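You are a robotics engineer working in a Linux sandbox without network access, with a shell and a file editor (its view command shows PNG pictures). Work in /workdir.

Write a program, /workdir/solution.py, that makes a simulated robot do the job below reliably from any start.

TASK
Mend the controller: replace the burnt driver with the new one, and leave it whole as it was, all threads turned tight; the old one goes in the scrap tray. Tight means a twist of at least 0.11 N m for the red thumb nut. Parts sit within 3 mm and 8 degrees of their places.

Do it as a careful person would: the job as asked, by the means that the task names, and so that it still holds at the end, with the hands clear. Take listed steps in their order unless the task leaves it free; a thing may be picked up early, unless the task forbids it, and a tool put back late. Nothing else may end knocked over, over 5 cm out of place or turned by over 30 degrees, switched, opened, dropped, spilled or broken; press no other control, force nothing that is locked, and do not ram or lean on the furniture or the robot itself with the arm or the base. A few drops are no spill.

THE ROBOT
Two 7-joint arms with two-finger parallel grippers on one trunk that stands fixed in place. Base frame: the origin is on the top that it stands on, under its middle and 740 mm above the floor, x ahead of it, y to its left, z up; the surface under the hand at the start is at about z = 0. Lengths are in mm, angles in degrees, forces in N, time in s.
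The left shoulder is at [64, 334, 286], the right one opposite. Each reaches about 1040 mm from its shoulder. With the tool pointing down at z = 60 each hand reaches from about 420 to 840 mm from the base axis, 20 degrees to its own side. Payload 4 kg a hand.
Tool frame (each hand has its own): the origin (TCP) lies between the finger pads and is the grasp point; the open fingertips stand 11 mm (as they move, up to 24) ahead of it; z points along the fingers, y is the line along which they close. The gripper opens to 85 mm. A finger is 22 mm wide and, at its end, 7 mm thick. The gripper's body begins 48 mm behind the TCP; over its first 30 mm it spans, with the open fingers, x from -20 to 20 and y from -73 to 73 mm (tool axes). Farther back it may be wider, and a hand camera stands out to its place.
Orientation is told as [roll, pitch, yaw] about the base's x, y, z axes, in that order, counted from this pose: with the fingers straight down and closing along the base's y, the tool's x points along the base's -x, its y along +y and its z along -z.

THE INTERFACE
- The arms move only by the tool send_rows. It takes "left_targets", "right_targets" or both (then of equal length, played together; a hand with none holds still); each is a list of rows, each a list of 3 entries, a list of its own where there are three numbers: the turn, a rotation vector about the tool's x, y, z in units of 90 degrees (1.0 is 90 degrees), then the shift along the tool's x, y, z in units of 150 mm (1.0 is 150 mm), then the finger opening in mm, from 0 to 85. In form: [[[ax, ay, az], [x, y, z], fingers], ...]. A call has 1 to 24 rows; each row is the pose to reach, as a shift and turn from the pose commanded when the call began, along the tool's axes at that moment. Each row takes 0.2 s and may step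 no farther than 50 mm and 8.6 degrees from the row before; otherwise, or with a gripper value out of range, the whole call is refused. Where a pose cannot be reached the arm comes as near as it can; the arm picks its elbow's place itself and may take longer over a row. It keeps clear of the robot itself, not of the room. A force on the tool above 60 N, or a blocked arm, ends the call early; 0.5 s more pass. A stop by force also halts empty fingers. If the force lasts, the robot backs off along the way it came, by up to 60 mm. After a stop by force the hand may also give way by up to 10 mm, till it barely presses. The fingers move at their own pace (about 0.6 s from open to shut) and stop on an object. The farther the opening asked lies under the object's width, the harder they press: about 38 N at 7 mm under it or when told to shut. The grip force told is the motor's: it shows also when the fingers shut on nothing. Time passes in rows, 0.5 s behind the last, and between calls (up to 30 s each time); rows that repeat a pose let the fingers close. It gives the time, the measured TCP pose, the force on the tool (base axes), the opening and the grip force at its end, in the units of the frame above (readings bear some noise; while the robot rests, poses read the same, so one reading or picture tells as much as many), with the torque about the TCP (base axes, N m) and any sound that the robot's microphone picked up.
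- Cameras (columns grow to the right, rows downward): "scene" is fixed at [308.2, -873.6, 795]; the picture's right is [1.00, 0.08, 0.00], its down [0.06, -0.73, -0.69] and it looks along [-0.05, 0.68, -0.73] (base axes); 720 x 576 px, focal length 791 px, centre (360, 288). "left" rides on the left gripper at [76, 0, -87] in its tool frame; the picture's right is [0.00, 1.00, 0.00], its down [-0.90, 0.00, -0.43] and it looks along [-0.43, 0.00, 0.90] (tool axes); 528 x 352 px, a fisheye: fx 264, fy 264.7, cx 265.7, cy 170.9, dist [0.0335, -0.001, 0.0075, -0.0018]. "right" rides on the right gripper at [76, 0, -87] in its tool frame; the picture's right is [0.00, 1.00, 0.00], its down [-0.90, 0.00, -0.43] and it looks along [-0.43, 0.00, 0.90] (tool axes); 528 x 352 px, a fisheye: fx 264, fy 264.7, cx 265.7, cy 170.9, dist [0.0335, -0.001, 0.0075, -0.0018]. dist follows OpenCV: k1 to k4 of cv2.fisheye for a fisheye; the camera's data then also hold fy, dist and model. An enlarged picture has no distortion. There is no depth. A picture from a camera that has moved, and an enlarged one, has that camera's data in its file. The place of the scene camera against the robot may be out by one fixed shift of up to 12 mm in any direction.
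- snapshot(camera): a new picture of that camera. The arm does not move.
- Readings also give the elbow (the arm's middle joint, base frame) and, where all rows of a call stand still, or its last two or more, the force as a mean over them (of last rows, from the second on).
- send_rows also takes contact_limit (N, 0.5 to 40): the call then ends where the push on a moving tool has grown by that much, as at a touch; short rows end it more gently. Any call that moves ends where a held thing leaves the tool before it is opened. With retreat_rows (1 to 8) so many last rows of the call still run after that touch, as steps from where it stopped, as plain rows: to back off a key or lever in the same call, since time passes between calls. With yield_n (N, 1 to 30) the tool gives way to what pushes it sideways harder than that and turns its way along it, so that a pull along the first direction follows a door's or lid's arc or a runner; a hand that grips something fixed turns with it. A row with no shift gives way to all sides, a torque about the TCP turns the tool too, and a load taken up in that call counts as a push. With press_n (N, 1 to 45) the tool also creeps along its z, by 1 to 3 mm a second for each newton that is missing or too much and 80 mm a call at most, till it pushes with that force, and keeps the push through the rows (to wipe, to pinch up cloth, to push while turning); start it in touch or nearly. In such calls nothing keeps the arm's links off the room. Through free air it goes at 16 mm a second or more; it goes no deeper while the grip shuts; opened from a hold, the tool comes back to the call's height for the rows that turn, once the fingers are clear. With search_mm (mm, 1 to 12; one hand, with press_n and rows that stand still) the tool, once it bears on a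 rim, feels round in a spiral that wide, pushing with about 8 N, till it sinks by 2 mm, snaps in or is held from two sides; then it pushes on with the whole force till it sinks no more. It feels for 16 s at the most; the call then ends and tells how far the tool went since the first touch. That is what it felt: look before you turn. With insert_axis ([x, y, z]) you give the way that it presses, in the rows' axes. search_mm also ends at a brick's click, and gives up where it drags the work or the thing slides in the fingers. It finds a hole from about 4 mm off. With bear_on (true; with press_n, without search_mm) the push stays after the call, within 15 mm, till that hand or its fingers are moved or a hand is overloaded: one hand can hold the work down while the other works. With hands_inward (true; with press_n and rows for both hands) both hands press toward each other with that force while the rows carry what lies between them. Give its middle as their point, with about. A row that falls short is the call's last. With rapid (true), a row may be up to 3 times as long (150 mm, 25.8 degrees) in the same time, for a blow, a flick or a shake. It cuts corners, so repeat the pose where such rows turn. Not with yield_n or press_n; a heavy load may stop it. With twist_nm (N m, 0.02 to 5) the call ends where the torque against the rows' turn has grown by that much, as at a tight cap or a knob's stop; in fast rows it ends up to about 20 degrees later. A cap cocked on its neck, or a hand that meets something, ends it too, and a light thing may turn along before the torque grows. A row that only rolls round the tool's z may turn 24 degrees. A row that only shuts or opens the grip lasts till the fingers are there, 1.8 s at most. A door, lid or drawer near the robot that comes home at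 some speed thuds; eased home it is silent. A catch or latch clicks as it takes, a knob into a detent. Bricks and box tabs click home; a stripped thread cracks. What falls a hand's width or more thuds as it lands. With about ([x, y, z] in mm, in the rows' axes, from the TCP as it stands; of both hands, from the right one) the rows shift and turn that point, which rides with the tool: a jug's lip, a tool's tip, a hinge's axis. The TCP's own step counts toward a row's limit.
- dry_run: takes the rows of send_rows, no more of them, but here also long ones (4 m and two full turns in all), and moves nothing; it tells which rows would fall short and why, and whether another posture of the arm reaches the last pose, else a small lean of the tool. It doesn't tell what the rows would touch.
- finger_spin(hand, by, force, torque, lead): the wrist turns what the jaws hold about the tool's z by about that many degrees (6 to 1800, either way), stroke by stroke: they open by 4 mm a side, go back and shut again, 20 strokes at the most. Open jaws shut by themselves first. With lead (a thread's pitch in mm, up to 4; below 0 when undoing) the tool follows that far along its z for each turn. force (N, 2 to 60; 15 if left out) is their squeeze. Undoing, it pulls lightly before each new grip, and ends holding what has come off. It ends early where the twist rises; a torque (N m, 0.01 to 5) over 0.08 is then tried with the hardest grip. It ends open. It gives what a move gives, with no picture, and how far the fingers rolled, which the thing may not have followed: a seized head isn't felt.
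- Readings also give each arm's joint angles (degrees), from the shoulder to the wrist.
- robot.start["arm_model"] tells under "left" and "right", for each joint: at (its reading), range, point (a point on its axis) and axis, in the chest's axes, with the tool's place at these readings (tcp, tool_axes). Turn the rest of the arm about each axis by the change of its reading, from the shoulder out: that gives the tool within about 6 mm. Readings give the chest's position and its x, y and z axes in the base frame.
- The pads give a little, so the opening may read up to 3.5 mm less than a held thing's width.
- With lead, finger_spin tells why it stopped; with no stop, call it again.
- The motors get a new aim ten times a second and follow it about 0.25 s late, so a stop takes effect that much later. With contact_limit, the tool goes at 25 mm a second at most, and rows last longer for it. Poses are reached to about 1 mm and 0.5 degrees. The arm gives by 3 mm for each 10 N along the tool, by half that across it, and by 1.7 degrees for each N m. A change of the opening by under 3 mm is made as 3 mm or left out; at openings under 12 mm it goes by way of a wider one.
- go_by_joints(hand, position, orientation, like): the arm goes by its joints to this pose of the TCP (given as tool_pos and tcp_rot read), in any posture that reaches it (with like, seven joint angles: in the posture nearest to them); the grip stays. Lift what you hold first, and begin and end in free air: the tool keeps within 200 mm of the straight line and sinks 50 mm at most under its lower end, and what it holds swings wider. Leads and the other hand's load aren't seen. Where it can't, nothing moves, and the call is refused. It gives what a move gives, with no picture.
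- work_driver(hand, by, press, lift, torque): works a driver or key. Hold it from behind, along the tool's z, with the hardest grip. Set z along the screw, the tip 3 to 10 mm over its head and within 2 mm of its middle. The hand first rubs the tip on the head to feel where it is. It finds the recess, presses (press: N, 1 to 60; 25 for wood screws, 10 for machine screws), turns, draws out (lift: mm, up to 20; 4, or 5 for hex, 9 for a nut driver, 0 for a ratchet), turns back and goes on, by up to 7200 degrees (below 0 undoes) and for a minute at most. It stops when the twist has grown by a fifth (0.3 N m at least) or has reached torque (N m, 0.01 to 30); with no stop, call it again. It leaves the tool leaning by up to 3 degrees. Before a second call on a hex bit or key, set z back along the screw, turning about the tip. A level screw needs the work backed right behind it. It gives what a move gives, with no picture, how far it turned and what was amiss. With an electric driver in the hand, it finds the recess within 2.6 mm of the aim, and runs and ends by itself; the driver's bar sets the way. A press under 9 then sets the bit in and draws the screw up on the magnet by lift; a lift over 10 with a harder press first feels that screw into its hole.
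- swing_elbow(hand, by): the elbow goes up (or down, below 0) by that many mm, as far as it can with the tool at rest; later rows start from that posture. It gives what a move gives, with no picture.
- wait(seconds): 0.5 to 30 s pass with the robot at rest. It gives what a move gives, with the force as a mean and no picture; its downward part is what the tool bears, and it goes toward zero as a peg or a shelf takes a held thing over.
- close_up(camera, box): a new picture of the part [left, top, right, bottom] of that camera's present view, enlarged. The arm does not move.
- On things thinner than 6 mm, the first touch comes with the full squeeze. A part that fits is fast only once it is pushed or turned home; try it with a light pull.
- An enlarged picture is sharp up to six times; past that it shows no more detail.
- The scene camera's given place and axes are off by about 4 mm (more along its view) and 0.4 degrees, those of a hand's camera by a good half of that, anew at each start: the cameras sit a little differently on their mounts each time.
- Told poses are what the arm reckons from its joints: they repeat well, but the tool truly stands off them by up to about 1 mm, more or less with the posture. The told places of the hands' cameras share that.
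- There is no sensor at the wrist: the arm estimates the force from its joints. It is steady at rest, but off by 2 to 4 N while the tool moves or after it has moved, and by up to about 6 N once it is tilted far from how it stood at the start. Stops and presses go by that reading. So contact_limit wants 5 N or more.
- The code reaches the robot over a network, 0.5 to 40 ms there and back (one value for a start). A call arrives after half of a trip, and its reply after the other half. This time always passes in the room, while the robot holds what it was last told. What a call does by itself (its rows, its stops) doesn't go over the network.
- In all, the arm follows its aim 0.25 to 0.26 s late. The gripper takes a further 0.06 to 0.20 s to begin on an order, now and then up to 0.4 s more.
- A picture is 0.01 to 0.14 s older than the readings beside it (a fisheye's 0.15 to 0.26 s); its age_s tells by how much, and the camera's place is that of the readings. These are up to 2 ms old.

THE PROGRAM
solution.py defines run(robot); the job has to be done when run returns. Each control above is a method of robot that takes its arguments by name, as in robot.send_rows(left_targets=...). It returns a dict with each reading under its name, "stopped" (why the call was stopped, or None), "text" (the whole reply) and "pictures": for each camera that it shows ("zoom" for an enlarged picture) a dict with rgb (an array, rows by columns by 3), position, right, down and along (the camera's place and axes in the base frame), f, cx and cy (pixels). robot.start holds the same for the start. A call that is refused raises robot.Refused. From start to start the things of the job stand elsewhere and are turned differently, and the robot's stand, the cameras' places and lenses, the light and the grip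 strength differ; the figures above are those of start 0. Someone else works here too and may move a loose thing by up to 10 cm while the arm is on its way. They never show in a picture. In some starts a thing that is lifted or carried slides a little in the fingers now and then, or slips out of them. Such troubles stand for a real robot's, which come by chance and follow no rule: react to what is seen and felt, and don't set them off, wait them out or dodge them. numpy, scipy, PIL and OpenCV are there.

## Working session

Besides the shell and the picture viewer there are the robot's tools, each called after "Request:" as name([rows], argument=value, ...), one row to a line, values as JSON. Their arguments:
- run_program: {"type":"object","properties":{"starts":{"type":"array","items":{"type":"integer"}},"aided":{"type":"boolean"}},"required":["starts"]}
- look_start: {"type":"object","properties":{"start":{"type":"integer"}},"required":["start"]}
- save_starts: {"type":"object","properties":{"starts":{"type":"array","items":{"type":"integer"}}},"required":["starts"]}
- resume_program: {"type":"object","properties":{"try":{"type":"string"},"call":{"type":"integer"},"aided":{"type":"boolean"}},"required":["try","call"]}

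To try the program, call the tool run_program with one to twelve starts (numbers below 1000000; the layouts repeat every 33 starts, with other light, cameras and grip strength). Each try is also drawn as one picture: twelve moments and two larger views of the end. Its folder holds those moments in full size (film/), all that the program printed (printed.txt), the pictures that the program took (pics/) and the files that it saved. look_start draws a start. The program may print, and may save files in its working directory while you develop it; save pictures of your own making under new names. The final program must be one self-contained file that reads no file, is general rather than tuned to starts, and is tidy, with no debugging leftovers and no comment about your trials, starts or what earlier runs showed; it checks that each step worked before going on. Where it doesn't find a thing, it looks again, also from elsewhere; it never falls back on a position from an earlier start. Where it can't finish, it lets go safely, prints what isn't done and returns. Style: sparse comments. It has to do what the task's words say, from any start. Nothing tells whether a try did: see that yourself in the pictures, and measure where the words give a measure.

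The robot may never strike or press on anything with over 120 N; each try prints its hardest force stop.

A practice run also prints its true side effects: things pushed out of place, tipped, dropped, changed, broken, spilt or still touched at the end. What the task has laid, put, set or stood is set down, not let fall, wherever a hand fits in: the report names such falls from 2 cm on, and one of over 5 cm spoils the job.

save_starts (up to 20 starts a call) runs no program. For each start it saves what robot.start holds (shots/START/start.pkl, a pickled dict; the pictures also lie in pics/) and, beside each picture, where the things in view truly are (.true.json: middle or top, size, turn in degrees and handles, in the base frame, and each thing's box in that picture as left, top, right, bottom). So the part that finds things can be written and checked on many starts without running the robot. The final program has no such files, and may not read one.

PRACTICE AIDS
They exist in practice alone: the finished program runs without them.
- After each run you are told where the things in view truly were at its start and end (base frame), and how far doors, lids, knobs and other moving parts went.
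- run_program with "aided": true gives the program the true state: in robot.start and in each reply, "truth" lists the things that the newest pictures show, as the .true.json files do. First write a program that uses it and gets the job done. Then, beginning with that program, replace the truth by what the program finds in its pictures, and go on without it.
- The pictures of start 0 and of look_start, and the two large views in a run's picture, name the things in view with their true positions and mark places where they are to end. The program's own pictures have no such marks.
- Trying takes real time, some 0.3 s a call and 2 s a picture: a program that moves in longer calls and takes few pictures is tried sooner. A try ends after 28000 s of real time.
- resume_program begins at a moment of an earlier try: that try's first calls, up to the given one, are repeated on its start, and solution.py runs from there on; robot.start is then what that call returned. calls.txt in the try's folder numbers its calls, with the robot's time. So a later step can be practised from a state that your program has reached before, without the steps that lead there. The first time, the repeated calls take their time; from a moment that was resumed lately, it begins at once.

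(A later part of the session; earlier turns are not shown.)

```bash
cd /workdir && cat src/2_views.py src/3_models.py
```

```text
class View:
    """A picture, the camera that took it, and what of it the robot hides."""

    def __init__(self, picture, camera=None):
        self.rgb = picture["rgb"]
        axes = np.array([picture[k] for k in ("right", "down", "along")], float).T
        self.camera = camera or Frame(picture["position"], axes)
        self.focal = np.array([picture["f"], picture.get("fy", picture["f"])], float)
        self.centre = np.array([picture["cx"], picture["cy"]], float)
        self.fisheye = picture["dist"] if picture.get("model") == "fisheye" else None
        self.size = np.array(self.rgb.shape[1::-1])
        self.clear = np.ones(self.rgb.shape[:2], np.float32)
        self.colours = None

    def bent(self, angle):
        return angle * np.polyval([*self.fisheye[::-1], 1], angle ** 2)

    def pixels(self, local):
        across = length(local[..., :2]) + 1e-9
        if self.fisheye is None:
            scale = 1 / np.maximum(local[..., 2], 0.05 * across)
        else:
            scale = self.bent(np.minimum(np.arctan2(across, local[..., 2]), 1.6)) / across
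        return self.centre + self.focal * local[..., :2] * scale[..., None]

    def project(self, points):
        return self.pixels(self.camera.inverse()(points))

    def at_height(self, pixel, z):
        flat = (np.asarray(pixel, float) - self.centre) / self.focal
        if self.fisheye is not None:
            angles = np.linspace(0, 1.5, 300)
            radius = length(flat) + 1e-9
            flat = flat * (np.tan(np.interp(radius, self.bent(angles), angles)) / radius)[..., None]
        ray = flat @ self.camera.R[:, :2].T + self.camera.R[:, 2]
        return self.camera.p + ray * ((z - self.camera.p[2]) / np.minimum(ray[..., 2], -0.05))[..., None]

    def scale(self, point):
        """Pixels to a millimetre there."""
        local = self.camera.inverse()(point)
        return self.focal[0] / max(local[2] if self.fisheye is None else length(local), 1)

    def outline(self, points):
        return cv2.convexHull(self.project(points).astype(np.float32))[:, 0]

    def hide(self, points):
        if self.camera.inverse()(points)[:, 2].max() > 0:
            cv2.fillConvexPoly(self.clear, self.outline(points).astype(np.int32), 0)

    def colour(self, name):
        """How much each pixel, from 0 to 1, has that colour."""
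        if self.colours is None:
            self.colours = colour_maps(self.rgb, self.clear)
        return self.colours[name]


def colour_maps(rgb, clear):
    smooth = cv2.GaussianBlur(rgb.astype(np.float32), (0, 0), 0.8)
    r, g, b = np.moveaxis(np.log(smooth + 10), -1, 0)
    light = smooth.max(-1)
    light = light / np.percentile(light[clear > 0] if clear.any() else light, 70)
    greenish = cv2.GaussianBlur(g - (r + b) / 2, (0, 0), 1.0)
    maps = {
        "red": ramp(r - np.maximum(g, b), 0.25, 0.55) * ramp(g - b, 0.5, 0.35),
        "purple": ramp(np.minimum(r, b) - g, 0.04, 0.2) * ramp(b - g, 0.1, 0.3) * ramp(b - r, -0.2, -0.05),
        "yellow": ramp(np.minimum(r, g) - b, 0.22, 0.42) * ramp(r - g, -0.15, -0.05) * ramp(light, 0.35, 0.6),
        "blue": ramp(b - r, 0.25, 0.55) * ramp(g - r, 0.0, 0.15),
        "green": ramp(g - np.maximum(r, b), 0.2, 0.4),
        "table": ramp(greenish, 0.06, 0.1) * ramp(greenish, 0.32, 0.24) * ramp(light, 0.25, 0.4),
        "light": np.log(light + 0.1),
    }
    plain = 1 - np.maximum.reduce([maps[k] for k in ("red", "purple", "yellow", "blue", "green", "table")])
    maps["pale"] = plain * ramp(light, 0.6, 0.85)
    maps["dark"] = plain * ramp(light, 0.8, 0.55)
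    maps["shade"], maps["any"] = -maps["light"], 2 * maps["light"]
    return {name: image.astype(np.float32) for name, image in maps.items()}


def sample(image, pixels):
    grid = (pixels - 0.5).astype(np.float32).reshape(len(pixels), -1, 2)
    return cv2.remap(image, grid[..., 0], grid[..., 1], cv2.INTER_LINEAR).reshape(pixels.shape[:-1])


def blobs(view, colour, z):
    """Patches of a colour, as their place at height z and their area in mm2."""
    mask = (view.colour(colour) > 0.5).astype(np.uint8)
    mask = cv2.morphologyEx(mask, cv2.MORPH_CLOSE, np.ones((3, 3), np.uint8))
    _, _, stats, middles = cv2.connectedComponentsWithStats(mask)
    found = []
    for count, middle in zip(stats[1:, cv2.CC_STAT_AREA], middles[1:]):
        if count >= 10:
            place = view.at_height(middle + 0.5, z)
            found.append((place, count / view.scale(place) ** 2))
    return found


def floor_grid(centre, span, step, z=0.0):
    ticks = np.arange(-round(span / step), round(span / step) + 1) * step
    x, y = np.meshgrid(centre[0] + ticks, centre[1] + ticks, indexing="ij")
    return np.stack([x, y, np.full(x.shape, z)], -1)


def votes(views, colour, points):
    """+1 where the points show the colour, -1 where they show another, 0 where unseen."""
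    total = seen = 0
    for view in views:
        pixels = view.project(points)
        clear = sample(view.clear, pixels)
        total = total + clear * (2 * sample(view.colour(colour), pixels) - 1)
        seen = seen + clear
    return total / np.maximum(seen, 1)


def sweep(views, pattern, centre, span, step, yaws):
    """Tries a pattern of coloured points at every place and yaw; gives the best with its score."""
    pad = int(max(length(points[:, :2]).max() for points, _, _ in pattern) / step) + 2
    n = 2 * round(span / step) + 1
    layers = {}
    for points, colour, _ in pattern:
        for z in set(points[:, 2]):
            if (colour, z) not in layers:
                grid = floor_grid(centre, (n // 2 + pad) * step, step, centre[2] + z)
                layers[colour, z] = votes(views, colour, grid)
    whole = sum(abs(weight) for _, _, weight in pattern)
    best = (None, -2.0)
    for yaw in yaws:
        score = np.zeros((n, n), np.float32)
        turn = spin(yaw * UP).T / step
        for points, colour, weight in pattern:
            cells = np.rint(points @ turn).astype(int) + pad
            part = sum(layers[colour, z][i:i + n, j:j + n] for (i, j, _), z in zip(cells, points[:, 2]))
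            score += part * (weight / len(points) / whole)
        i, j = np.unravel_index(cv2.GaussianBlur(score, (0, 0), 0.7).argmax(), score.shape)
        if score[i, j] > best[1]:
            place = centre + step * np.array([i - n // 2, j - n // 2, 0])
            best = (level(*place, yaw), float(score[i, j]))
    return best


def match(views, pattern, centre, span, yaws, step=5):
    rough, _ = sweep(views, pattern, np.asarray(centre, float), span, step, yaws)
    return sweep(views, pattern, rough.p, 2 * step, 1.5, rough.yaw + np.arange(-6, 6.1, 1))


def edge_probes(view, parts, frame):
    """Points along the outlines of convex parts: place in the part, pixel, outward normal, part."""
    found = []
    hulls = [view.outline(frame(points)) for points, _ in parts]
    for k, (points, colour) in enumerate(parts):
        if colour is None:
            continue
        ring = points[cv2.convexHull(view.project(frame(points)).astype(np.float32), returnPoints=False)[:, 0]]
        for a, b in zip(ring, np.roll(ring, -1, 0)):
            ends = view.project(frame([a, b]))
            n = int(np.clip(length(ends[1] - ends[0]) / 7, 1, 24))
            local = a + (b - a) * ((np.arange(n) + 1) / (n + 1))[:, None]
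            pixel = view.project(frame(local))
            along = view.project(frame(local + (b - a) * 0.01)) - pixel
            normal = along[:, ::-1] * (1, -1) / (length(along)[:, None] + 1e-12)
            for row in zip(local, pixel, normal):
                outside = tuple(row[1] + row[2])
                covers = (hull for m, hull in enumerate(hulls) if m < k or m > k and parts[m][1] == colour)
                if all(cv2.pointPolygonTest(hull, outside, False) < 0 for hull in covers):
                    found.append((*row, k))
    return [np.array(column) for column in zip(*found)]


def edge_offsets(view, colour, pixel, normal, reach):
    """How far out along each normal the colour ends; NaN where it shows no end, and whether in view."""
    steps = np.arange(-np.ceil(reach) - 2, np.ceil(reach) + 2.1, 0.5)
    line = pixel[:, None] + normal[:, None] * steps[:, None]
    values = sample(view.colour(colour), line)
    clear = sample(view.clear, line) > 0.99
    fall = (values[:, :-8] - values[:, 8:]) * (clear[:, :-8] & clear[:, 8:])
    fall = np.abs(fall) if colour == "any" else fall
    steps = steps[4:-4]
    peak = (np.minimum(fall, 0.6 + 0.2 * fall) * (1 - 0.3 * np.abs(steps) / steps[-1])).argmax(1)
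    near = np.maximum(fall, 0) ** 3 * (np.abs(steps - steps[peak, None]) <= 2.5)
    offset = (near * steps).sum(1) / (near.sum(1) + 1e-12)
    return np.where(fall.max(1) > 0.25, offset, np.nan), clear[:, len(clear[0]) // 2]


def fit(view, parts, guess, freedom, reaches=(4, 2.5, 1.5, 0.8, 0.6)):
    """Pulls a model's outlines onto the picture's edges; gives its frame and the share of them that agree.

    Parts are convex, listed from front to back. Freedom is how far the guess may be
    off along and about the base's axes; reaches are the search ranges, round by round.
    """
    frame, moved, share = guess, np.zeros(6), 0.0
    freedom = np.asarray(freedom, float)
    if freedom.ndim == 1:
        freedom = np.diag(freedom)
    scale = view.scale(guess.p)
    for reach in reaches:
        reach = max(reach * scale, 2.0)
        probes = edge_probes(view, parts, frame)
        if not probes:
            return frame, 0.0
        local, pixel, normal, index = probes
        offset, seen = np.zeros(len(local)), np.zeros(len(local), bool)
        for k in set(index):
            own = index == k
            offset[own], seen[own] = edge_offsets(view, parts[k][1], pixel[own], normal[own], reach)
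        good = seen & np.isfinite(offset)
        if good.sum() < 8:
            return frame, 0.0
        world, pixel, normal, offset = frame(local[good]), pixel[good], normal[good], offset[good]
        slope = np.stack([((view.project(world + 0.01 * e) - pixel) * normal).sum(1) * 100 for e in np.eye(3)], 1)
        slope = np.hstack([slope, np.radians(np.cross(world - frame.p, slope))]) @ freedom
        noise, step = max(0.4 * scale, 1.5), np.zeros(6)
        for width in (1.0, 0.6, 0.4, 0.3):
            weight = 1 / (1 + ((offset - slope @ step) / (width * reach)) ** 2) ** 2 / noise ** 2
            step = np.linalg.solve((slope.T * weight) @ slope + np.eye(6), (slope.T * weight) @ offset - moved)
        moved += step
        change = freedom @ step
        frame = Frame(frame.p + change[:3], spin(change[3:]) @ frame.R)
        agree = np.abs(offset - slope @ step) < max(0.6 * scale, 1.3)
        share = agree.sum() / max(seen.sum(), 0.3 * len(seen))
    return frame, float(share)
def on_leaflet(marks):
    return np.array([(x, -94 + 0.53 * z, z) for x, z, *_ in marks], float)


# Patterns, for finding things from afar: points, their colour and their weight.
LEAFLET_PATTERN = [
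    (on_leaflet([(-164, 89), (-107, 71), (-83, 115), (-33, 97), (32, 76), (90, 61), (177, 61)]), "red", 1.5),
    (on_leaflet([(-21, 200), (-1, 195), (19, 190)]), "purple", 0.5),
    (on_leaflet([(-160, 160), (-130, 145), (-100, 150), (134, 61), (100, 35), (170, 35), (25, 35)]), "pale", -1),
    (on_leaflet(lattice(np.linspace(-198, 198, 8), (15, 135, 215), 0)), "pale", 2),
    (lattice(np.linspace(-200, 200, 7), -108, 0), "table", 1),
]
HOOD_TOP = lattice((-64, -40, -26, 26, 40, 64), (-22, 22), 40)
FAN = np.vstack([drum(0, 0, 40, 13, 6), drum(0, 0, 40, 5, 3)])
HOOD_PATTERN = [
    (HOOD_TOP, "pale", 2), (drum(0, 0, 40, 24, 8), "pale", 1), (FAN, "dark", 2),
    (np.vstack([lattice((-50, 50), (-50, 50), 0), lattice((-90, 90), (-15, 15), 0)]), "pale", -1),
]
TERMINALS = lattice((-39, -32, -25, -7, 0, 7, 25, 32, 39), 39.5, 22)
CLOSED_PATTERN = [
    (np.vstack([drum(x, 0, 66, 5, 3) for x in (-STUD_X, STUD_X)]), "red", 2),
    (HOOD_TOP + HOOD_SEAT * UP, "pale", 2), (FAN + HOOD_SEAT * UP, "dark", 1),
    (lattice((-72, -58, 58, 72), (-37, 37), 12), "dark", 1),
]
HOODED_PATTERN = CLOSED_PATTERN[1:]
OPEN_PATTERN = [
    (TERMINALS, "green", 2), (lattice((-48, 48), (-14, -6, 2), 21), "blue", 1),
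    (lattice(SOCKETS_X, (-3, 6), 35), "purple", 1),
    (np.vstack([lattice((-72, 72), (-35, 0, 35), 16), lattice((-40, 0, 40), -36, 16)]), "dark", 1),
]
TRAY_PATTERN = [
    (np.vstack([lattice((-50, 0, 50), (-38, 0, 38), 26), lattice((-45, 45), (-33, 33), 4)]), "red", 1),
    (np.vstack([lattice((-63, 63), (-30, 0, 30), (0, 28)), lattice((-40, 0, 40), (-51, 51), (0, 28))]), "red", -1),
]


def slab(x, y, zs, corner):
    return np.vstack([lattice((corner - x, x - corner), (-y, y), zs), lattice((-x, x), (corner - y, y - corner), zs)])


# Outlines, for measuring things from near: convex parts and the colour that ends at their edge.
NUT_PARTS = [(drum(0, 0, (4, 13), 10.45), "red")]
HOOD_PARTS = [(drum(0, 0, 41.3, 17.25, 32), "shade"), (slab(68.1, 28, (0, 40), 3), "any")]
HOLE_PARTS = [(drum(x, 0, 40, 2.8), "shade") for x in (-STUD_X, STUD_X)]
BASE_PARTS = [(lattice((x - 11, x + 11), (31.1, 40.9), (16, 27)), "green") for x in SOCKETS_X]
BASE_PARTS += [(lattice((-61, 61), (-21.5, 21.5), 21.8), "blue"), (slab(78, 42, (0, 15.5), 5), "shade")]
DRIVER_BOARD = lattice((-10.5, 10.5), (-13, 13), (8.4, 9.8))
HEAT_SINK = lattice((-7, 7), (-4.45, 9.45), (9.8, 22))
TRIMMER = drum(0, -9.35, (9.8, 14.2), 2.9, 16)


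def driver_parts(colour, eye):
    parts = [(HEAT_SINK, colour), (DRIVER_BOARD, colour)]
    parts.insert(2 if eye[2] < 10 else 0 if eye[1] < -4 else 1, (TRIMMER, "yellow"))
    return parts


def board_parts(filled):
    """The open controller, with drivers in the sockets at these x."""
    drivers = [(part + (x, 0, DRIVER_SEAT), None) for x in filled for part in (HEAT_SINK, DRIVER_BOARD, TRIMMER)]
    sockets = [(lattice((x - 12, x + 12), (-14, 14), (21, 30)), None) for x in SOCKETS_X]
    studs = [(drum(x, 0, (21, 66), 3, 8), None) for x in (-STUD_X, STUD_X)]
    dots = [(drum(x, -18, 21.8, 2.5, 16), "yellow") for x in SOCKETS_X]
    return drivers + sockets + studs + dots + BASE_PARTS


def finger_parts(opening):
    """Both fingertips as the hand's camera sees them, in the hand's frame."""
    parts = [(lattice(-10.25, (1.75, 6.85), (-1.2, 33)), "light"),
             (lattice((-10.25, 12), (-2, 20), (32, 60)), None),
             (lattice((-10.25, 9.1), (-0.15, 6.85), (-1.2, 34)), "shade"),
             (np.vstack([lattice(-10.25, (4, 10.5), 7.85), lattice(-10.25, (4, 12.35), (12.5, 34))]), "shade")]
    return [((points + (0, opening / 2, 0)) * (1, side, 1), colour) for side in (-1, 1) for points, colour in parts]


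class Thing:
    """Something on the table: where it was last seen, how to find it and how to hold it."""

    pattern = colour = None
    period = 360
    handle, grip_yaws, opening, squeeze = (0, 0, 0), (0, 180), 85, 0
    balls = np.zeros((0, 4))
    footprint = [(0, 40)]

    def __init__(self, name, size):
        self.name, self.size = name, np.array(size, float)
        self.frame = self.held = None

    def box(self, margin=0.0):
        x, y, z = self.size / (2, 2, 1) + margin
        return lattice((-x, x), (-y, y), (-margin, z))

    def covers(self, points, margin=0.0):
        return (np.abs(self.frame.inverse()(points)[..., :2]) < self.size[:2] / 2 + margin).all(-1)

    def parts(self, eye):
        return []


class Tray(Thing):
    pattern, period = TRAY_PATTERN, 180

    def __init__(self):
        super().__init__("scrap tray", (110, 85, 28))


class Controller(Thing):
    def __init__(self):
        super().__init__("controller", (156, 84, 66))
        self.pattern, self.filled = CLOSED_PATTERN, list(SOCKETS_X)

    def parts(self, eye):
        if self.pattern is OPEN_PATTERN:
            return board_parts(self.filled)
        return [(points + HOOD_SEAT * UP, colour) for points, colour in HOOD_PARTS]


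class Hood(Thing):
    pattern, period = HOOD_PATTERN, 180
    handle, opening, squeeze = (0, 0, 22), 78, 50
    balls = np.array([(x, 0, 0, 37) for x in (-48, 0, 48)], float)
    footprint = [(-45, 46), (0, 52), (45, 46)]

    def __init__(self):
        super().__init__("hood", (136, 56, 40))

    def parts(self, eye):
        on_studs = self.held is None and self.frame.p[2] > 8
        return HOOD_PARTS if on_studs else HOLE_PARTS + HOOD_PARTS


class Nut(Thing):
    colour, period = "red", 0
    handle, grip_yaws, opening, squeeze = (0, 0, 6.5), range(0, 360, 15), 36, 16

    def __init__(self, stud_x):
        super().__init__("thumb nut", (21, 21, 13))
        self.stud_x = stud_x

    def parts(self, eye):
        return NUT_PARTS


class Driver(Thing):
    handle, opening, squeeze = (0, 2.5, 19), 28, 8

    def __init__(self, name, colour):
        super().__init__(name, (21, 26, 22))
        self.colour = colour

    def parts(self, eye):
        return driver_parts(self.colour, eye)
```

```bash
cd /workdir && cat dev/hook.py dev/build.py dev/fake.py dev/t11.py dev/lg.py dev/ed.py; ls runs | tail -40; nproc
```

```text
import pickle, traceback, builtins, time, os
_S = {'n': 0, 'truth': None, 'step': ''}
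def log(*a):
    with open('log.txt', 'a') as f: builtins.print(*a, file=f)
def print(*a):
    log('PRINT', *a); builtins.print(str(a[0])[:110])
def _f(v, n=1): return ' '.join(f'{x:.{n}f}' for x in v)
def _fr(f): return 'None' if f is None else f'{_f(f.p)} y{f.yaw:.1f} t{f.tilt:.1f}'
_N = {'plotter controller': 'C', 'fan hood': 'H', 'driver': 'D', 'burnt driver': 'B', 'red thumb nut': 'N', 'scrap tray': 'T', 'leaflet': 'L'}
class Proxy:
    def __init__(s, r): s.r = r; s.start = r.start; s.Refused = r.Refused
    def __getattr__(s, name):
        def call(**k):
            try: r = getattr(s.r, name)(**k)
            except s.r.Refused as e: log('REFUSED', name, e); raise
            _S['n'] += 1
            h = k.get('hand') or ('left' if 'left_targets' in k else 'right' if 'right_targets' in k else None)
            fs = [f.name for f in traceback.extract_stack()[:-1] if f.name not in ('call', 'send', 'line', 'w', '<lambda>')][-2:]
            if h:
                o = {a: b for a, b in k.items() if not a.endswith('targets') and a != 'hand'}
                extra = ' '.join(l for l in r['text'].split('\n') if not l.startswith(('left', 'right', 'chest', 'clock', 'stopped', 'truth')))[:150]
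                log(f"#{_S['n']} t{r['clock']} {'/'.join(fs)} {h[0]}{len(k.get(h + '_targets', []))} {o or ''} p {_f(r[h + '_tool_pos'])} r {_f(r[h + '_tcp_rot'])} F {_f(r[h + '_wrist_force'])} Tz {r[h + '_wrist_torque'][2]} o{r[h + '_opening']} g{r[h + '_finger_force']} q {_f(r[h + '_joint angles'], 0)}", ('STOP ' + r['stopped'][:130]) if r['stopped'] else '', extra)
            else:
                _S['truth'] = r.get('truth')
                log(f"#{_S['n']} t{r.get('clock')} {'/'.join(fs)} {name} {k.get('camera')}", 'TRUE', ' | '.join(f"{_N[t['name']]} {_f(t['centre'], 0)} y{t['yaw']:.0f} t{t['tilt']}" for t in r.get('truth') or [] if 'centre' in t and t['name'] in _N))
            return r
        return call
def _wrap(cls, name, after):
    old = getattr(cls, name)
    def w(*a, **k):
        r = old(*a, **k); after(r, *a); return r
    setattr(cls, name, w)
def _keep(v):
    if not hasattr(v, 'n'): v.n = _S['n']; v.truth = _S['truth']
def _dump(v, **k):
    os.makedirs('v', exist_ok=True)
    d = dict(v.__dict__); d['colours'] = None; d['clear'] = cv2.imencode('.png', v.clear.astype(np.uint8))[1]; d['rgb'] = cv2.imencode('.png', v.rgb)[1]; d['camera'] = (v.camera.p, v.camera.R)
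    pickle.dump((d, k), open(f'v/{v.n:04d}_{k["kind"]}.pkl', 'wb'))
_wrap(View, '__init__', lambda r, v, *a: (_keep(v), _S.update(view=v)))
_fit = fit
def fit(view, parts, guess, *a, **k):
    r = _fit(view, parts, guess, *a, **k); view.best = max(getattr(view, 'best', 0), r[1]); return r
_match = match
def match(views, pattern, *a, **k):
    r = _match(views, pattern, *a, **k); log('   match', [n for n, p in globals().items() if p is pattern][0], _fr(r[0]), f'{r[1]:.2f}'); return r
_pr = lambda f: None if f is None else (f.p, f.R)
def _meas(r, s, t, arm, *a):
    v = _S['view']; log('   MEASURE', t.name, r, _fr(t.frame), f'share {v.best:.2f}')
    _dump(v, kind=t.name.split()[0] + ('open' if t.pattern is OPEN_PATTERN else ''), frame=_pr(t.frame), hand=_pr(arm.frame), side=arm.side, ok=r, filled=list(s.controller.filled), step=_S['step'])
def _held(r, s, arm, *a):
    v = _S['view']; t = arm.load; f = arm.frame @ t.held; c = f(t.size * UP / 2)
    tt = sorted([x for x in v.truth or [] if 'centre' in x and abs(x['size'][2] - t.size[2]) < 1], key=lambda x: length(x['centre'] - c))
    log('   HELD', t.name, r, _f(stance_of(t.held.inverse())), f'share {v.best:.2f}', *([f"err {_f((c - tt[0]['centre']) @ arm.frame.R)} tt{tt[0]['tilt']}"] if tt else []))
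    _dump(v, kind='held' + t.name.split()[0], frame=_pr(f), hand=_pr(arm.frame), side=arm.side, ok=r, ctl=_pr(s.controller.frame), filled=list(s.controller.filled))
def _cal(r, s, arm):
    v = _S['view']; log('   CAL', arm.side, arm.calibrated, _f(arm.mount.p), f'{v.best:.2f}'); _dump(v, kind='cal', hand=_pr(arm.frame), opening=arm.read('opening'), mount=_pr(arm.mount), side=arm.side)
_wrap(Sight, 'measure', _meas); _wrap(Sight, 'measure_held', _held); _wrap(Sight, 'calibrate', _cal)
_wrap(Sight, 'scene_view', lambda v, *a: _dump(v, kind='scene')); _wrap(Sight, 'hand_view', lambda v, *a: _dump(v, kind='wide'))
_wrap(Sight, 'spot', lambda r, s, t, *a: t.pattern or log('   spot', t.name, _fr(r)))
_wrap(Hands, 'choose_grip', lambda r, s, t, *a: log('   grip', t.name, r[0].side, _f(r[1]), r[2]))
_wrap(Job, 'choose_stroke', lambda r, *a: log('   stroke', r[0].side, _f(r[1]), r[2]))
_wrap(Job, 'touch_socket', lambda r, s, arm, *a: log('   pins off', _f(s.socket().inverse()((arm.frame @ s.spare.held).p), 2)))
_wrap(Hands, 'lower', lambda r, *a: log(f'   lower short {r:.1f}'))
_wrap(Job, 'stroke', lambda r, s, arm, *a: log('   swivel %.0f' % arm.elbow_aside()[0]) if _S['n'] % 5 == 0 else 0)
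_att = Job.attempt
def _attempt(s, name, step):
    log('=====', name); _S['step'] = name; _S['job'] = s
    rb = s.robot; s.robot = None
    for a in s.arms: a.robot = None
    try: pickle.dump(_state(s), open(f'state_{_S["n"]}.pkl', 'wb'))
    finally:
        s.robot = rb
        for a in s.arms: a.robot = rb
    return _att(s, name, step)
def _state(s):
    import io
    class P(pickle.Pickler):
        def persistent_id(p, o):
            if isinstance(o, type) and globals().get(o.__name__) is o: return o.__name__
            if isinstance(o, list):
                for n in ('OPEN_PATTERN', 'CLOSED_PATTERN', 'HOODED_PATTERN'):
                    if globals()[n] is o: return n
    b = io.BytesIO(); P(b).dump(s); import zlib; return zlib.compress(b.getvalue(), 1)
Job.attempt = _attempt
_run = run
RESUME = None
def run(robot):
    try:
        if RESUME:
            import io, zlib
            class U(pickle.Unpickler):
                def persistent_load(p, n): return globals()[n]
            old = U(io.BytesIO(zlib.decompress(pickle.load(open(f'/workdir/runs/{RESUME[0]}/state_{RESUME[1]}.pkl', 'rb'))))).load(); _S['n'] = RESUME[1]
            def init(s, rb):
                s.__dict__.update(old.__dict__); s.robot = rb
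                for a in s.arms: a.robot = rb
            Job.__init__ = init; st = Job.steps; Job.steps = lambda s: st(s)[RESUME[2]:RESUME[3]]
        _run(Proxy(robot))
    except Exception: log(traceback.format_exc()); builtins.print('EXC', traceback.format_exc()[-250:])
_route = Room.route
def _rt(s, arm, goal, opening):
    t = time.process_time()
    try: return _route(s, arm, goal, opening)
    except Trouble:
        job = _S['job']; rb = job.robot; job.robot = None
        for a in job.arms: a.robot = None
        job.fail = (arm.side, goal, opening); pickle.dump(_state(job), open(f'route_{_S["n"]}.pkl', 'wb')); job.robot = rb
        for a in job.arms: a.robot = rb
        log('   NOROUTE', arm.side, _f(arm.stance), '->', _f(goal), _f(s.clearance(arm, [arm.stance, goal], opening, arm.load, others=True)), _f(s.clearance(arm, [arm.stance, goal], opening, arm.load))); raise
    finally:
        if time.process_time() - t > 1: log(f'   slow route {time.process_time() - t:.1f}')
Room.route = _rt
import glob,sys
src='\n\n'.join(open(f).read().rstrip('\n')+'\n' for f in sorted(glob.glob('/workdir/src/*.py')))
open('/workdir/dev/sol.py','w').write(src)
if len(sys.argv)>1:
    if sys.argv[1]!='final':
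        for f in sys.argv[1:]: src+='\n\n'+open(f'/workdir/dev/{f}.py').read()
    open('/workdir/solution.py','w').write(src)
"""Offline planner test: perfect arm and sight, from a state saved after the survey."""
import sys,time,glob; sys.path.insert(0,'/workdir/dev')
from ov import *
import sol
class FR:
    class Refused(Exception): pass
    clock=0
def reply(a):
    f=a.frame; m,top,_=a.elbow_circle(f(WRIST*UP)); r=dict(a.reply); s=a.side
    r.update({s+'_tool_pos':f(TCP),s+'_tcp_rot':Rotation.from_matrix(f.R).as_euler('xyz',degrees=True),s+'_elbow':m+top,s+'_opening':a.order,'stopped':None,'text':'snap pop',s+'_wrist_force':[0,0,0],s+'_wrist_torque':[0,0,0]}); a.reply=r
def send(a,frames,orders=None,**o):
    assert len(frames)<=24
    a.frame=frames[-1]; a.order=(orders or [a.order])[-1]; FR.clock+=.2*len(frames)+.5; reply(a)
    return 'twist' if 'twist_nm' in o and a.frame.p[2]<62.7 else None
Arm.send=send; Arm.grips=lambda a,t: True; Arm.raise_elbow=lambda *a: None
class Fake(Job):
    def scene_view(s): pass
    def hand_view(s,a): pass
    def calibrate(s,a): pass
    def measure(s,*a,**k): return True
    def measure_held(s,*a,**k): return True
    def locate(s,*a): pass
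    def spot(s,*a): pass
    def measure_both(s,*a): pass
    def nip_up(s,*a): return True
    def touch_socket(s,arm,aim): pass
    def find_burnt(s): s.look_at_controller(); s.socket_x=s.which
    def lower(s,arm,frame,*a,**k): arm.line(arm.frame_at(s.holding_at(arm,frame))); return 0
    def let_go(s,arm,frame):
        arm.frame=arm.frame_at(s.holding_at(arm,frame)); s.moves.append(f'{arm.load.name[:1]}{arm.side[0].upper()}({frame.p[0]:.0f},{frame.p[1]:.0f})'); Job.let_go(s,arm,frame)
def load(d,which=0.0):
    fs=sorted(glob.glob(f'/workdir/runs/{d}/state_*.pkl'),key=lambda f:int(f.split('_')[-1][:-4]))
    j=state(fs[1]); j.__class__=Fake; j.robot=FR; j.which=which; j.moves=[]
    for a in j.arms: a.robot=FR
    j.__dict__.pop('hood_seat',0); j.hood_yaw=j.controller.frame.yaw
    return j
def sim(j,verbose=False):
    FR.clock=0; t=time.process_time()
    for name,step in j.steps()[1:]:
        try: step()
        except Trouble as e:
            if verbose: raise
            return f'FAIL {name}: {e} '+' '.join(j.moves)
    return f'ok {FR.clock:.0f}s cpu {time.process_time()-t:.0f} '+' '.join(j.moves)
if __name__=='__main__':
    for d in sys.argv[1:]: print(d,sim(load(d)),flush=True)
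from fake import *
for d in sys.argv[1:]:
  for f in sorted(glob.glob(f'/workdir/runs/{d}/route_*.pkl'))[:2]:
    j=state(f); side,goal,op=j.fail; arm=j.arms[side=='right']; o=j.arms[side!='right']; s=j.room
    print(f[14:],side,arm.polar(arm.stance),arm.polar(goal),goal,'other',o.polar(o.stance),o.elbow_aside())
    a,b=arm.polar(arm.stance),arm.polar(goal); a[2]=max(a[2],110);b[2]=110; P=np.vstack([arm.stance,arm.unpolar(np.linspace(a,b,12)),goal])
    print(s.clearance(arm,P,op,arm.load,others=True).round()); print(s.clearance(arm,P,op,arm.load).round())
import sys,re,glob
# lg.py run from to [things] [-q]
a=sys.argv[1:]; d=glob.glob(f'/workdir/runs/*{a[0]}')[-1] if not a[0].startswith('runs') else a[0]
lo,hi=int(a[1]),int(a[2]); th=a[3] if len(a)>3 else ''; n=0
for l in open(d+'/log.txt'):
    l=l.rstrip(); m=re.match(r'#(\d+)',l)
    if m: n=int(m[1])
    if not lo<=n<=hi: continue
    if 'TRUE' in l:
        h,t=l.split('TRUE'); l=h.split()[0]+' '+' '.join(h.split()[-2:])+' '+'|'.join(x.strip() for x in t.split('|') if x.strip()[:1] in th and x.strip())
    if '-q' not in a: l=re.sub(r' q( -?\d+){7}','',l)
    l=re.sub(r"\{'(\w)\w+': ([\d.]+)\}",r'\1\2',l); l=l.replace('_PATTERN','').replace(' t0.0','').replace('  ',' ')
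    print(l[:200])
def sub(f,a,b,n=1):
    f='/workdir/'+f; s=open(f).read(); assert a in s,(f,a); open(f,'w').write(s.replace(a,b,n))
def between(f,a,b,new):
    f='/workdir/'+f; s=open(f).read(); i=s.index(a); j=s.index(b,i+1) if b else len(s); open(f,'w').write(s[:i]+new+s[j:])
011_start22
011_start25
011_start27
011_start9
012_start25
013_start25
014_start25
015_start25
016_start13
016_start14
016_start19
016_start27
016_start32
016_start7
017_start25
017_start27
018_start27
019_start27
020_start27
021_start0
021_start2
021_start27
021_start3
021_start4
021_start5
021_start7
021_start8
022_start7
023_start10
023_start11
023_start12
023_start13
023_start14
023_start15
023_start16
023_start17
023_start18
023_start19
023_start21
023_start9
2
```

```bash
cd /workdir; grep -n '^#13[0-6] ' runs/023_start17/log.txt | cut -c1-600; cd dev && python3 t11.py 023_start15 023_start16 023_start12
```

```text
193:#130 t297.0 travel/follow l8  p 174.8 -464.2 77.3 r -0.1 14.8 109.9 F 0.9 1.0 -2.8 Tz -0.12 o27.9 g0.0 q 84 77 11 13 -8 76 -12  
194:#131 tNone measure/picture close_up left TRUE C 205 -260 33 y-61 t0 | H 455 -269 20 y-40 t0 | D 220 -288 34 y-61 t0 | D 178 -468 11 y110 t0 | N 294 -180 7 y90 t0 | N 96 -144 7 y56 t0 | B 349 -333 15 y-60 t0 | T 358 -348 14 y129 t0
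197:#132 t298.0 fetch/go_down_to l1  p 174.4 -463.5 53.6 r -0.1 14.8 109.9 F 1.7 0.3 -1.9 Tz 0.1 o27.9 g0.0 q 84 78 11 17 -8 72 -12  
198:#133 t298.8 fetch/go_down_to l3 {'contact_limit': 9} p 174.7 -464.0 55.4 r 0.0 14.9 109.9 F -0.8 -0.1 -1.8 Tz 0.03 o27.9 g0.1 q 84 77 11 17 -8 72 -12  
199:#134 t299.7 grasp/fingers l1  p 174.7 -464.0 55.3 r 0.0 14.9 109.9 F -0.7 -0.2 -1.9 Tz 0.04 o8.1 g0.1 q 84 77 11 17 -8 72 -12  
200:#135 t300.8 grasp/fingers l1  p 174.7 -464.0 55.3 r 0.0 14.9 109.9 F -0.7 0.0 -1.8 Tz 0.04 o27.9 g0.1 q 84 77 11 17 -8 72 -12  
201:#136 t301.9 grasp/rise l2  p 174.3 -463.9 91.5 r 0.0 14.9 109.9 F -0.6 0.4 -2.1 Tz -0.05 o27.9 g0.0 q 84 77 11 11 -8 78 -12  
023_start15/route_132.pkl left [-139.89  260.    370.26   56.14   -0.05] [-78.93 688.99  55.   -11.07   0.  ] [ 192.24 -346.19   55.     90.      0.  ] other [-70.   440.1  370.03 -48.01   0.  ] (np.float64(17.073828794241244), np.float64(60.51334418721962))
[ 37.  37.  10. -28. -51. -48. -26.   2.  24. -40. -83. -58. -23. -13.]
[ 37.  37.  10. -28. -51. -48. -26.   2.  36. -25. -49. -57.   6.   5.]
023_start15/route_135.pkl left [-139.89  260.    370.26   56.14   -0.05] [-79.21 696.35  55.   142.87   0.  ] [ 190.3  -354.05   55.    243.66    0.  ] other [-70.   440.46 369.54   7.1   -0.1 ] (np.float64(15.002442862480287), np.float64(53.32706754462725))
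[ 37.  37.   2. -23. -50. -50. -26.   2.  34. -25. -69. -61. -24. -14.]
[ 37.  37.   2. -23. -50. -50. -26.   2.  34. -21. -54. -36.   8.   7.]
023_start16/route_127.pkl left [-59.96 648.85  55.4   40.16   0.  ] [150.   440.   370.    40.16   0.  ] [-320.95  550.    370.    370.16    0.  ] other [-140.    439.83  370.01 -139.95   -0.  ] (np.float64(17.10377063539355), np.float64(60.87180266868774))
[  37.   63.  -58. -174. -337. -445. -486. -468. -425. -326. -196.  -79.  -12.   16.]
[  37.   63.  -58. -174. -337. -445. -486. -468. -425. -326. -196.  -79.  -12.   16.]
023_start16/route_149.pkl left [-139.9   260.26  370.     39.72    0.  ] [-80.77 749.48  55.78  -9.23   6.  ] [ 180.31 -409.78   55.78   90.      6.  ] other [-79.96 439.56 369.95 -22.22   0.1 ] (np.float64(5.628095323580965), np.float64(20.306465962182514))
[ 33.  33.  10. -11. -43. -60. -28.  -5.  26. -35. -92. -60.  -1.  -6.]
[ 33.  33.  10. -11. -43. -60. -28.  -5.  26. -15. -77. -42.  29.  30.]
023_start12/route_129.pkl left [-61.96 578.48  54.9  -38.14   0.  ] [150.   440.   370.   -38.14   0.  ] [-321.05  550.1   370.    291.86    0.  ] other [-119.99  440.45  370.2  -139.96   -0.  ] (np.float64(19.46339877792039), np.float64(68.59609256896319))
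[  38.   64.  -71. -108. -260. -374. -434. -435. -398. -314. -184.  -52.   18.   36.]
[  38.   64.  -71. -108. -260. -374. -434. -435. -398. -314. -184.  -52.   18.   36.]
023_start12/route_152.pkl left [-129.95  259.74  370.1   -38.26   -0.05] [ -62.06  671.1    55.   -117.94    0.  ] [ 374.42 -262.78   55.      0.      0.  ] other [ -99.95  440.03  369.85 -140.25    0.15] (np.float64(13.963613053582238), np.float64(49.47686861543904))
[ 42.  42.  -3. -34. -50. -21.  36.  46.  11.   8.  21.  64.  64.  49.]
[ 42.  42.  -3. -34. -50. -21.  36.  61.  26.  26.  36.  64.  64.  49.]
```

```bash
cd /workdir && ls runs/023_start17 | tr '\n' ' '; sed -n 132,135p runs/023_start17/calls.txt | cut -c1-400; grep -rhoi "[^.]*\(fell short\|fall short\|falls short\|short of\)[^.]*\." runs/*/printed.txt runs/*/log.txt | cut -c1-300 | sed 's/[0-9.-]\+/N/g' | sort | uniq -c | sort -rn | head -8; python3 dev/lg.py 023_start17 118 175 | grep -v '^#' | cut -c1-150; cat dev/mp.py | head -40
```

```text
calls.txt film film.png log.txt pics printed.txt solution.py state_0.pkl state_109.pkl state_113.pkl state_12.pkl state_127.pkl state_54.pkl state_96.pkl v 132 298.0 s send_rows
133 298.8 s send_rows
134 299.7 s send_rows
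135 300.8 s send_rows
  match TRAY 361.5 -350.0 0.0 y-52.0 0.77
  lower short -1.0
===== fit the new driver
  grip new driver left 0.0 2.5 20.9 90.0 15.0 False
  spot new driver 177.9 -468.6 0.0 y0.0
  MEASURE new driver True 178.7 -467.1 0.0 y109.7 share 0.94
  grip new driver left 0.0 2.5 20.9 0.0 15.0 False
  spot new driver 177.6 -470.1 0.0 y109.7
  MEASURE new driver True 178.1 -468.7 0.0 y109.8 share 0.97
PRINT fit the new driver: the fingers missed the new driver
  grip new driver left 0.0 2.5 20.9 0.0 15.0 False
  spot new driver 177.6 -468.5 0.0 y109.8
  MEASURE new driver True 178.1 -467.1 0.0 y109.9 share 0.98
PRINT fit the new driver: the fingers missed the new driver
  grip new driver left 0.0 2.5 20.9 0.0 15.0 False
  spot new driver 177.8 -469.3 0.0 y109.9
  MEASURE new driver True 178.4 -467.9 0.0 y110.0 share 0.98
PRINT fit the new driver: the fingers missed the new driver
PRINT Not done: fit the new driver; put the hood back; tighten the second thumb nut; tighten the first thumb nut; take the hands away
from fake import *
def mapim(j,t=''):
    r=j.room; im=np.zeros((*r.table.shape,3),np.uint8); im[r.table]=(60,90,60); im[r.bare]=(110,170,110); im=cv2.resize(im,None,fx=3,fy=3,interpolation=cv2.INTER_NEAREST)
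    px=lambda p:((np.atleast_2d(p)[:,1::-1]-r.cells[0,0,1::-1])/2+1).astype(np.int32)
    for th in j.things:
        if th.frame is not None: cv2.polylines(im,[cv2.convexHull(px(th.frame(th.box())))],True,(255,255,0),1)
    if r.leaflet: cv2.polylines(im,[cv2.convexHull(px(r.leaflet(LEAFLET)))],True,(255,255,255),1)
    for b in r.fixed: cv2.circle(im,tuple(map(int,px(b)[0])),int(b[3]/2),(255,80,80),1)
    for a in j.arms:
        for b in a.balls(): cv2.circle(im,tuple(map(int,px(b)[0])),int(b[3]/2),(80,120,255),1)
    n,d=r.walls; out=((r.cells@n.T)>d).any(-1); im[cv2.resize(out.astype(np.uint8),None,fx=3,fy=3,interpolation=0)>0]+=np.uint8([70,0,0])
    im=np.ascontiguousarray(im[::-1,::-1][120:-150]); cv2.putText(im,t,(5,25),0,.9,(255,255,255),2); return im
if __name__=='__main__':
    sheet([mapim(load(d),d) for d in sys.argv[1:]]+[np.array(Image.open(f'/workdir/shots/{int(d.split("start")[1])%33}/pics/000_scene.png').convert('RGB'))[:504] for d in sys.argv[1:]],len(sys.argv)-1,600)
```

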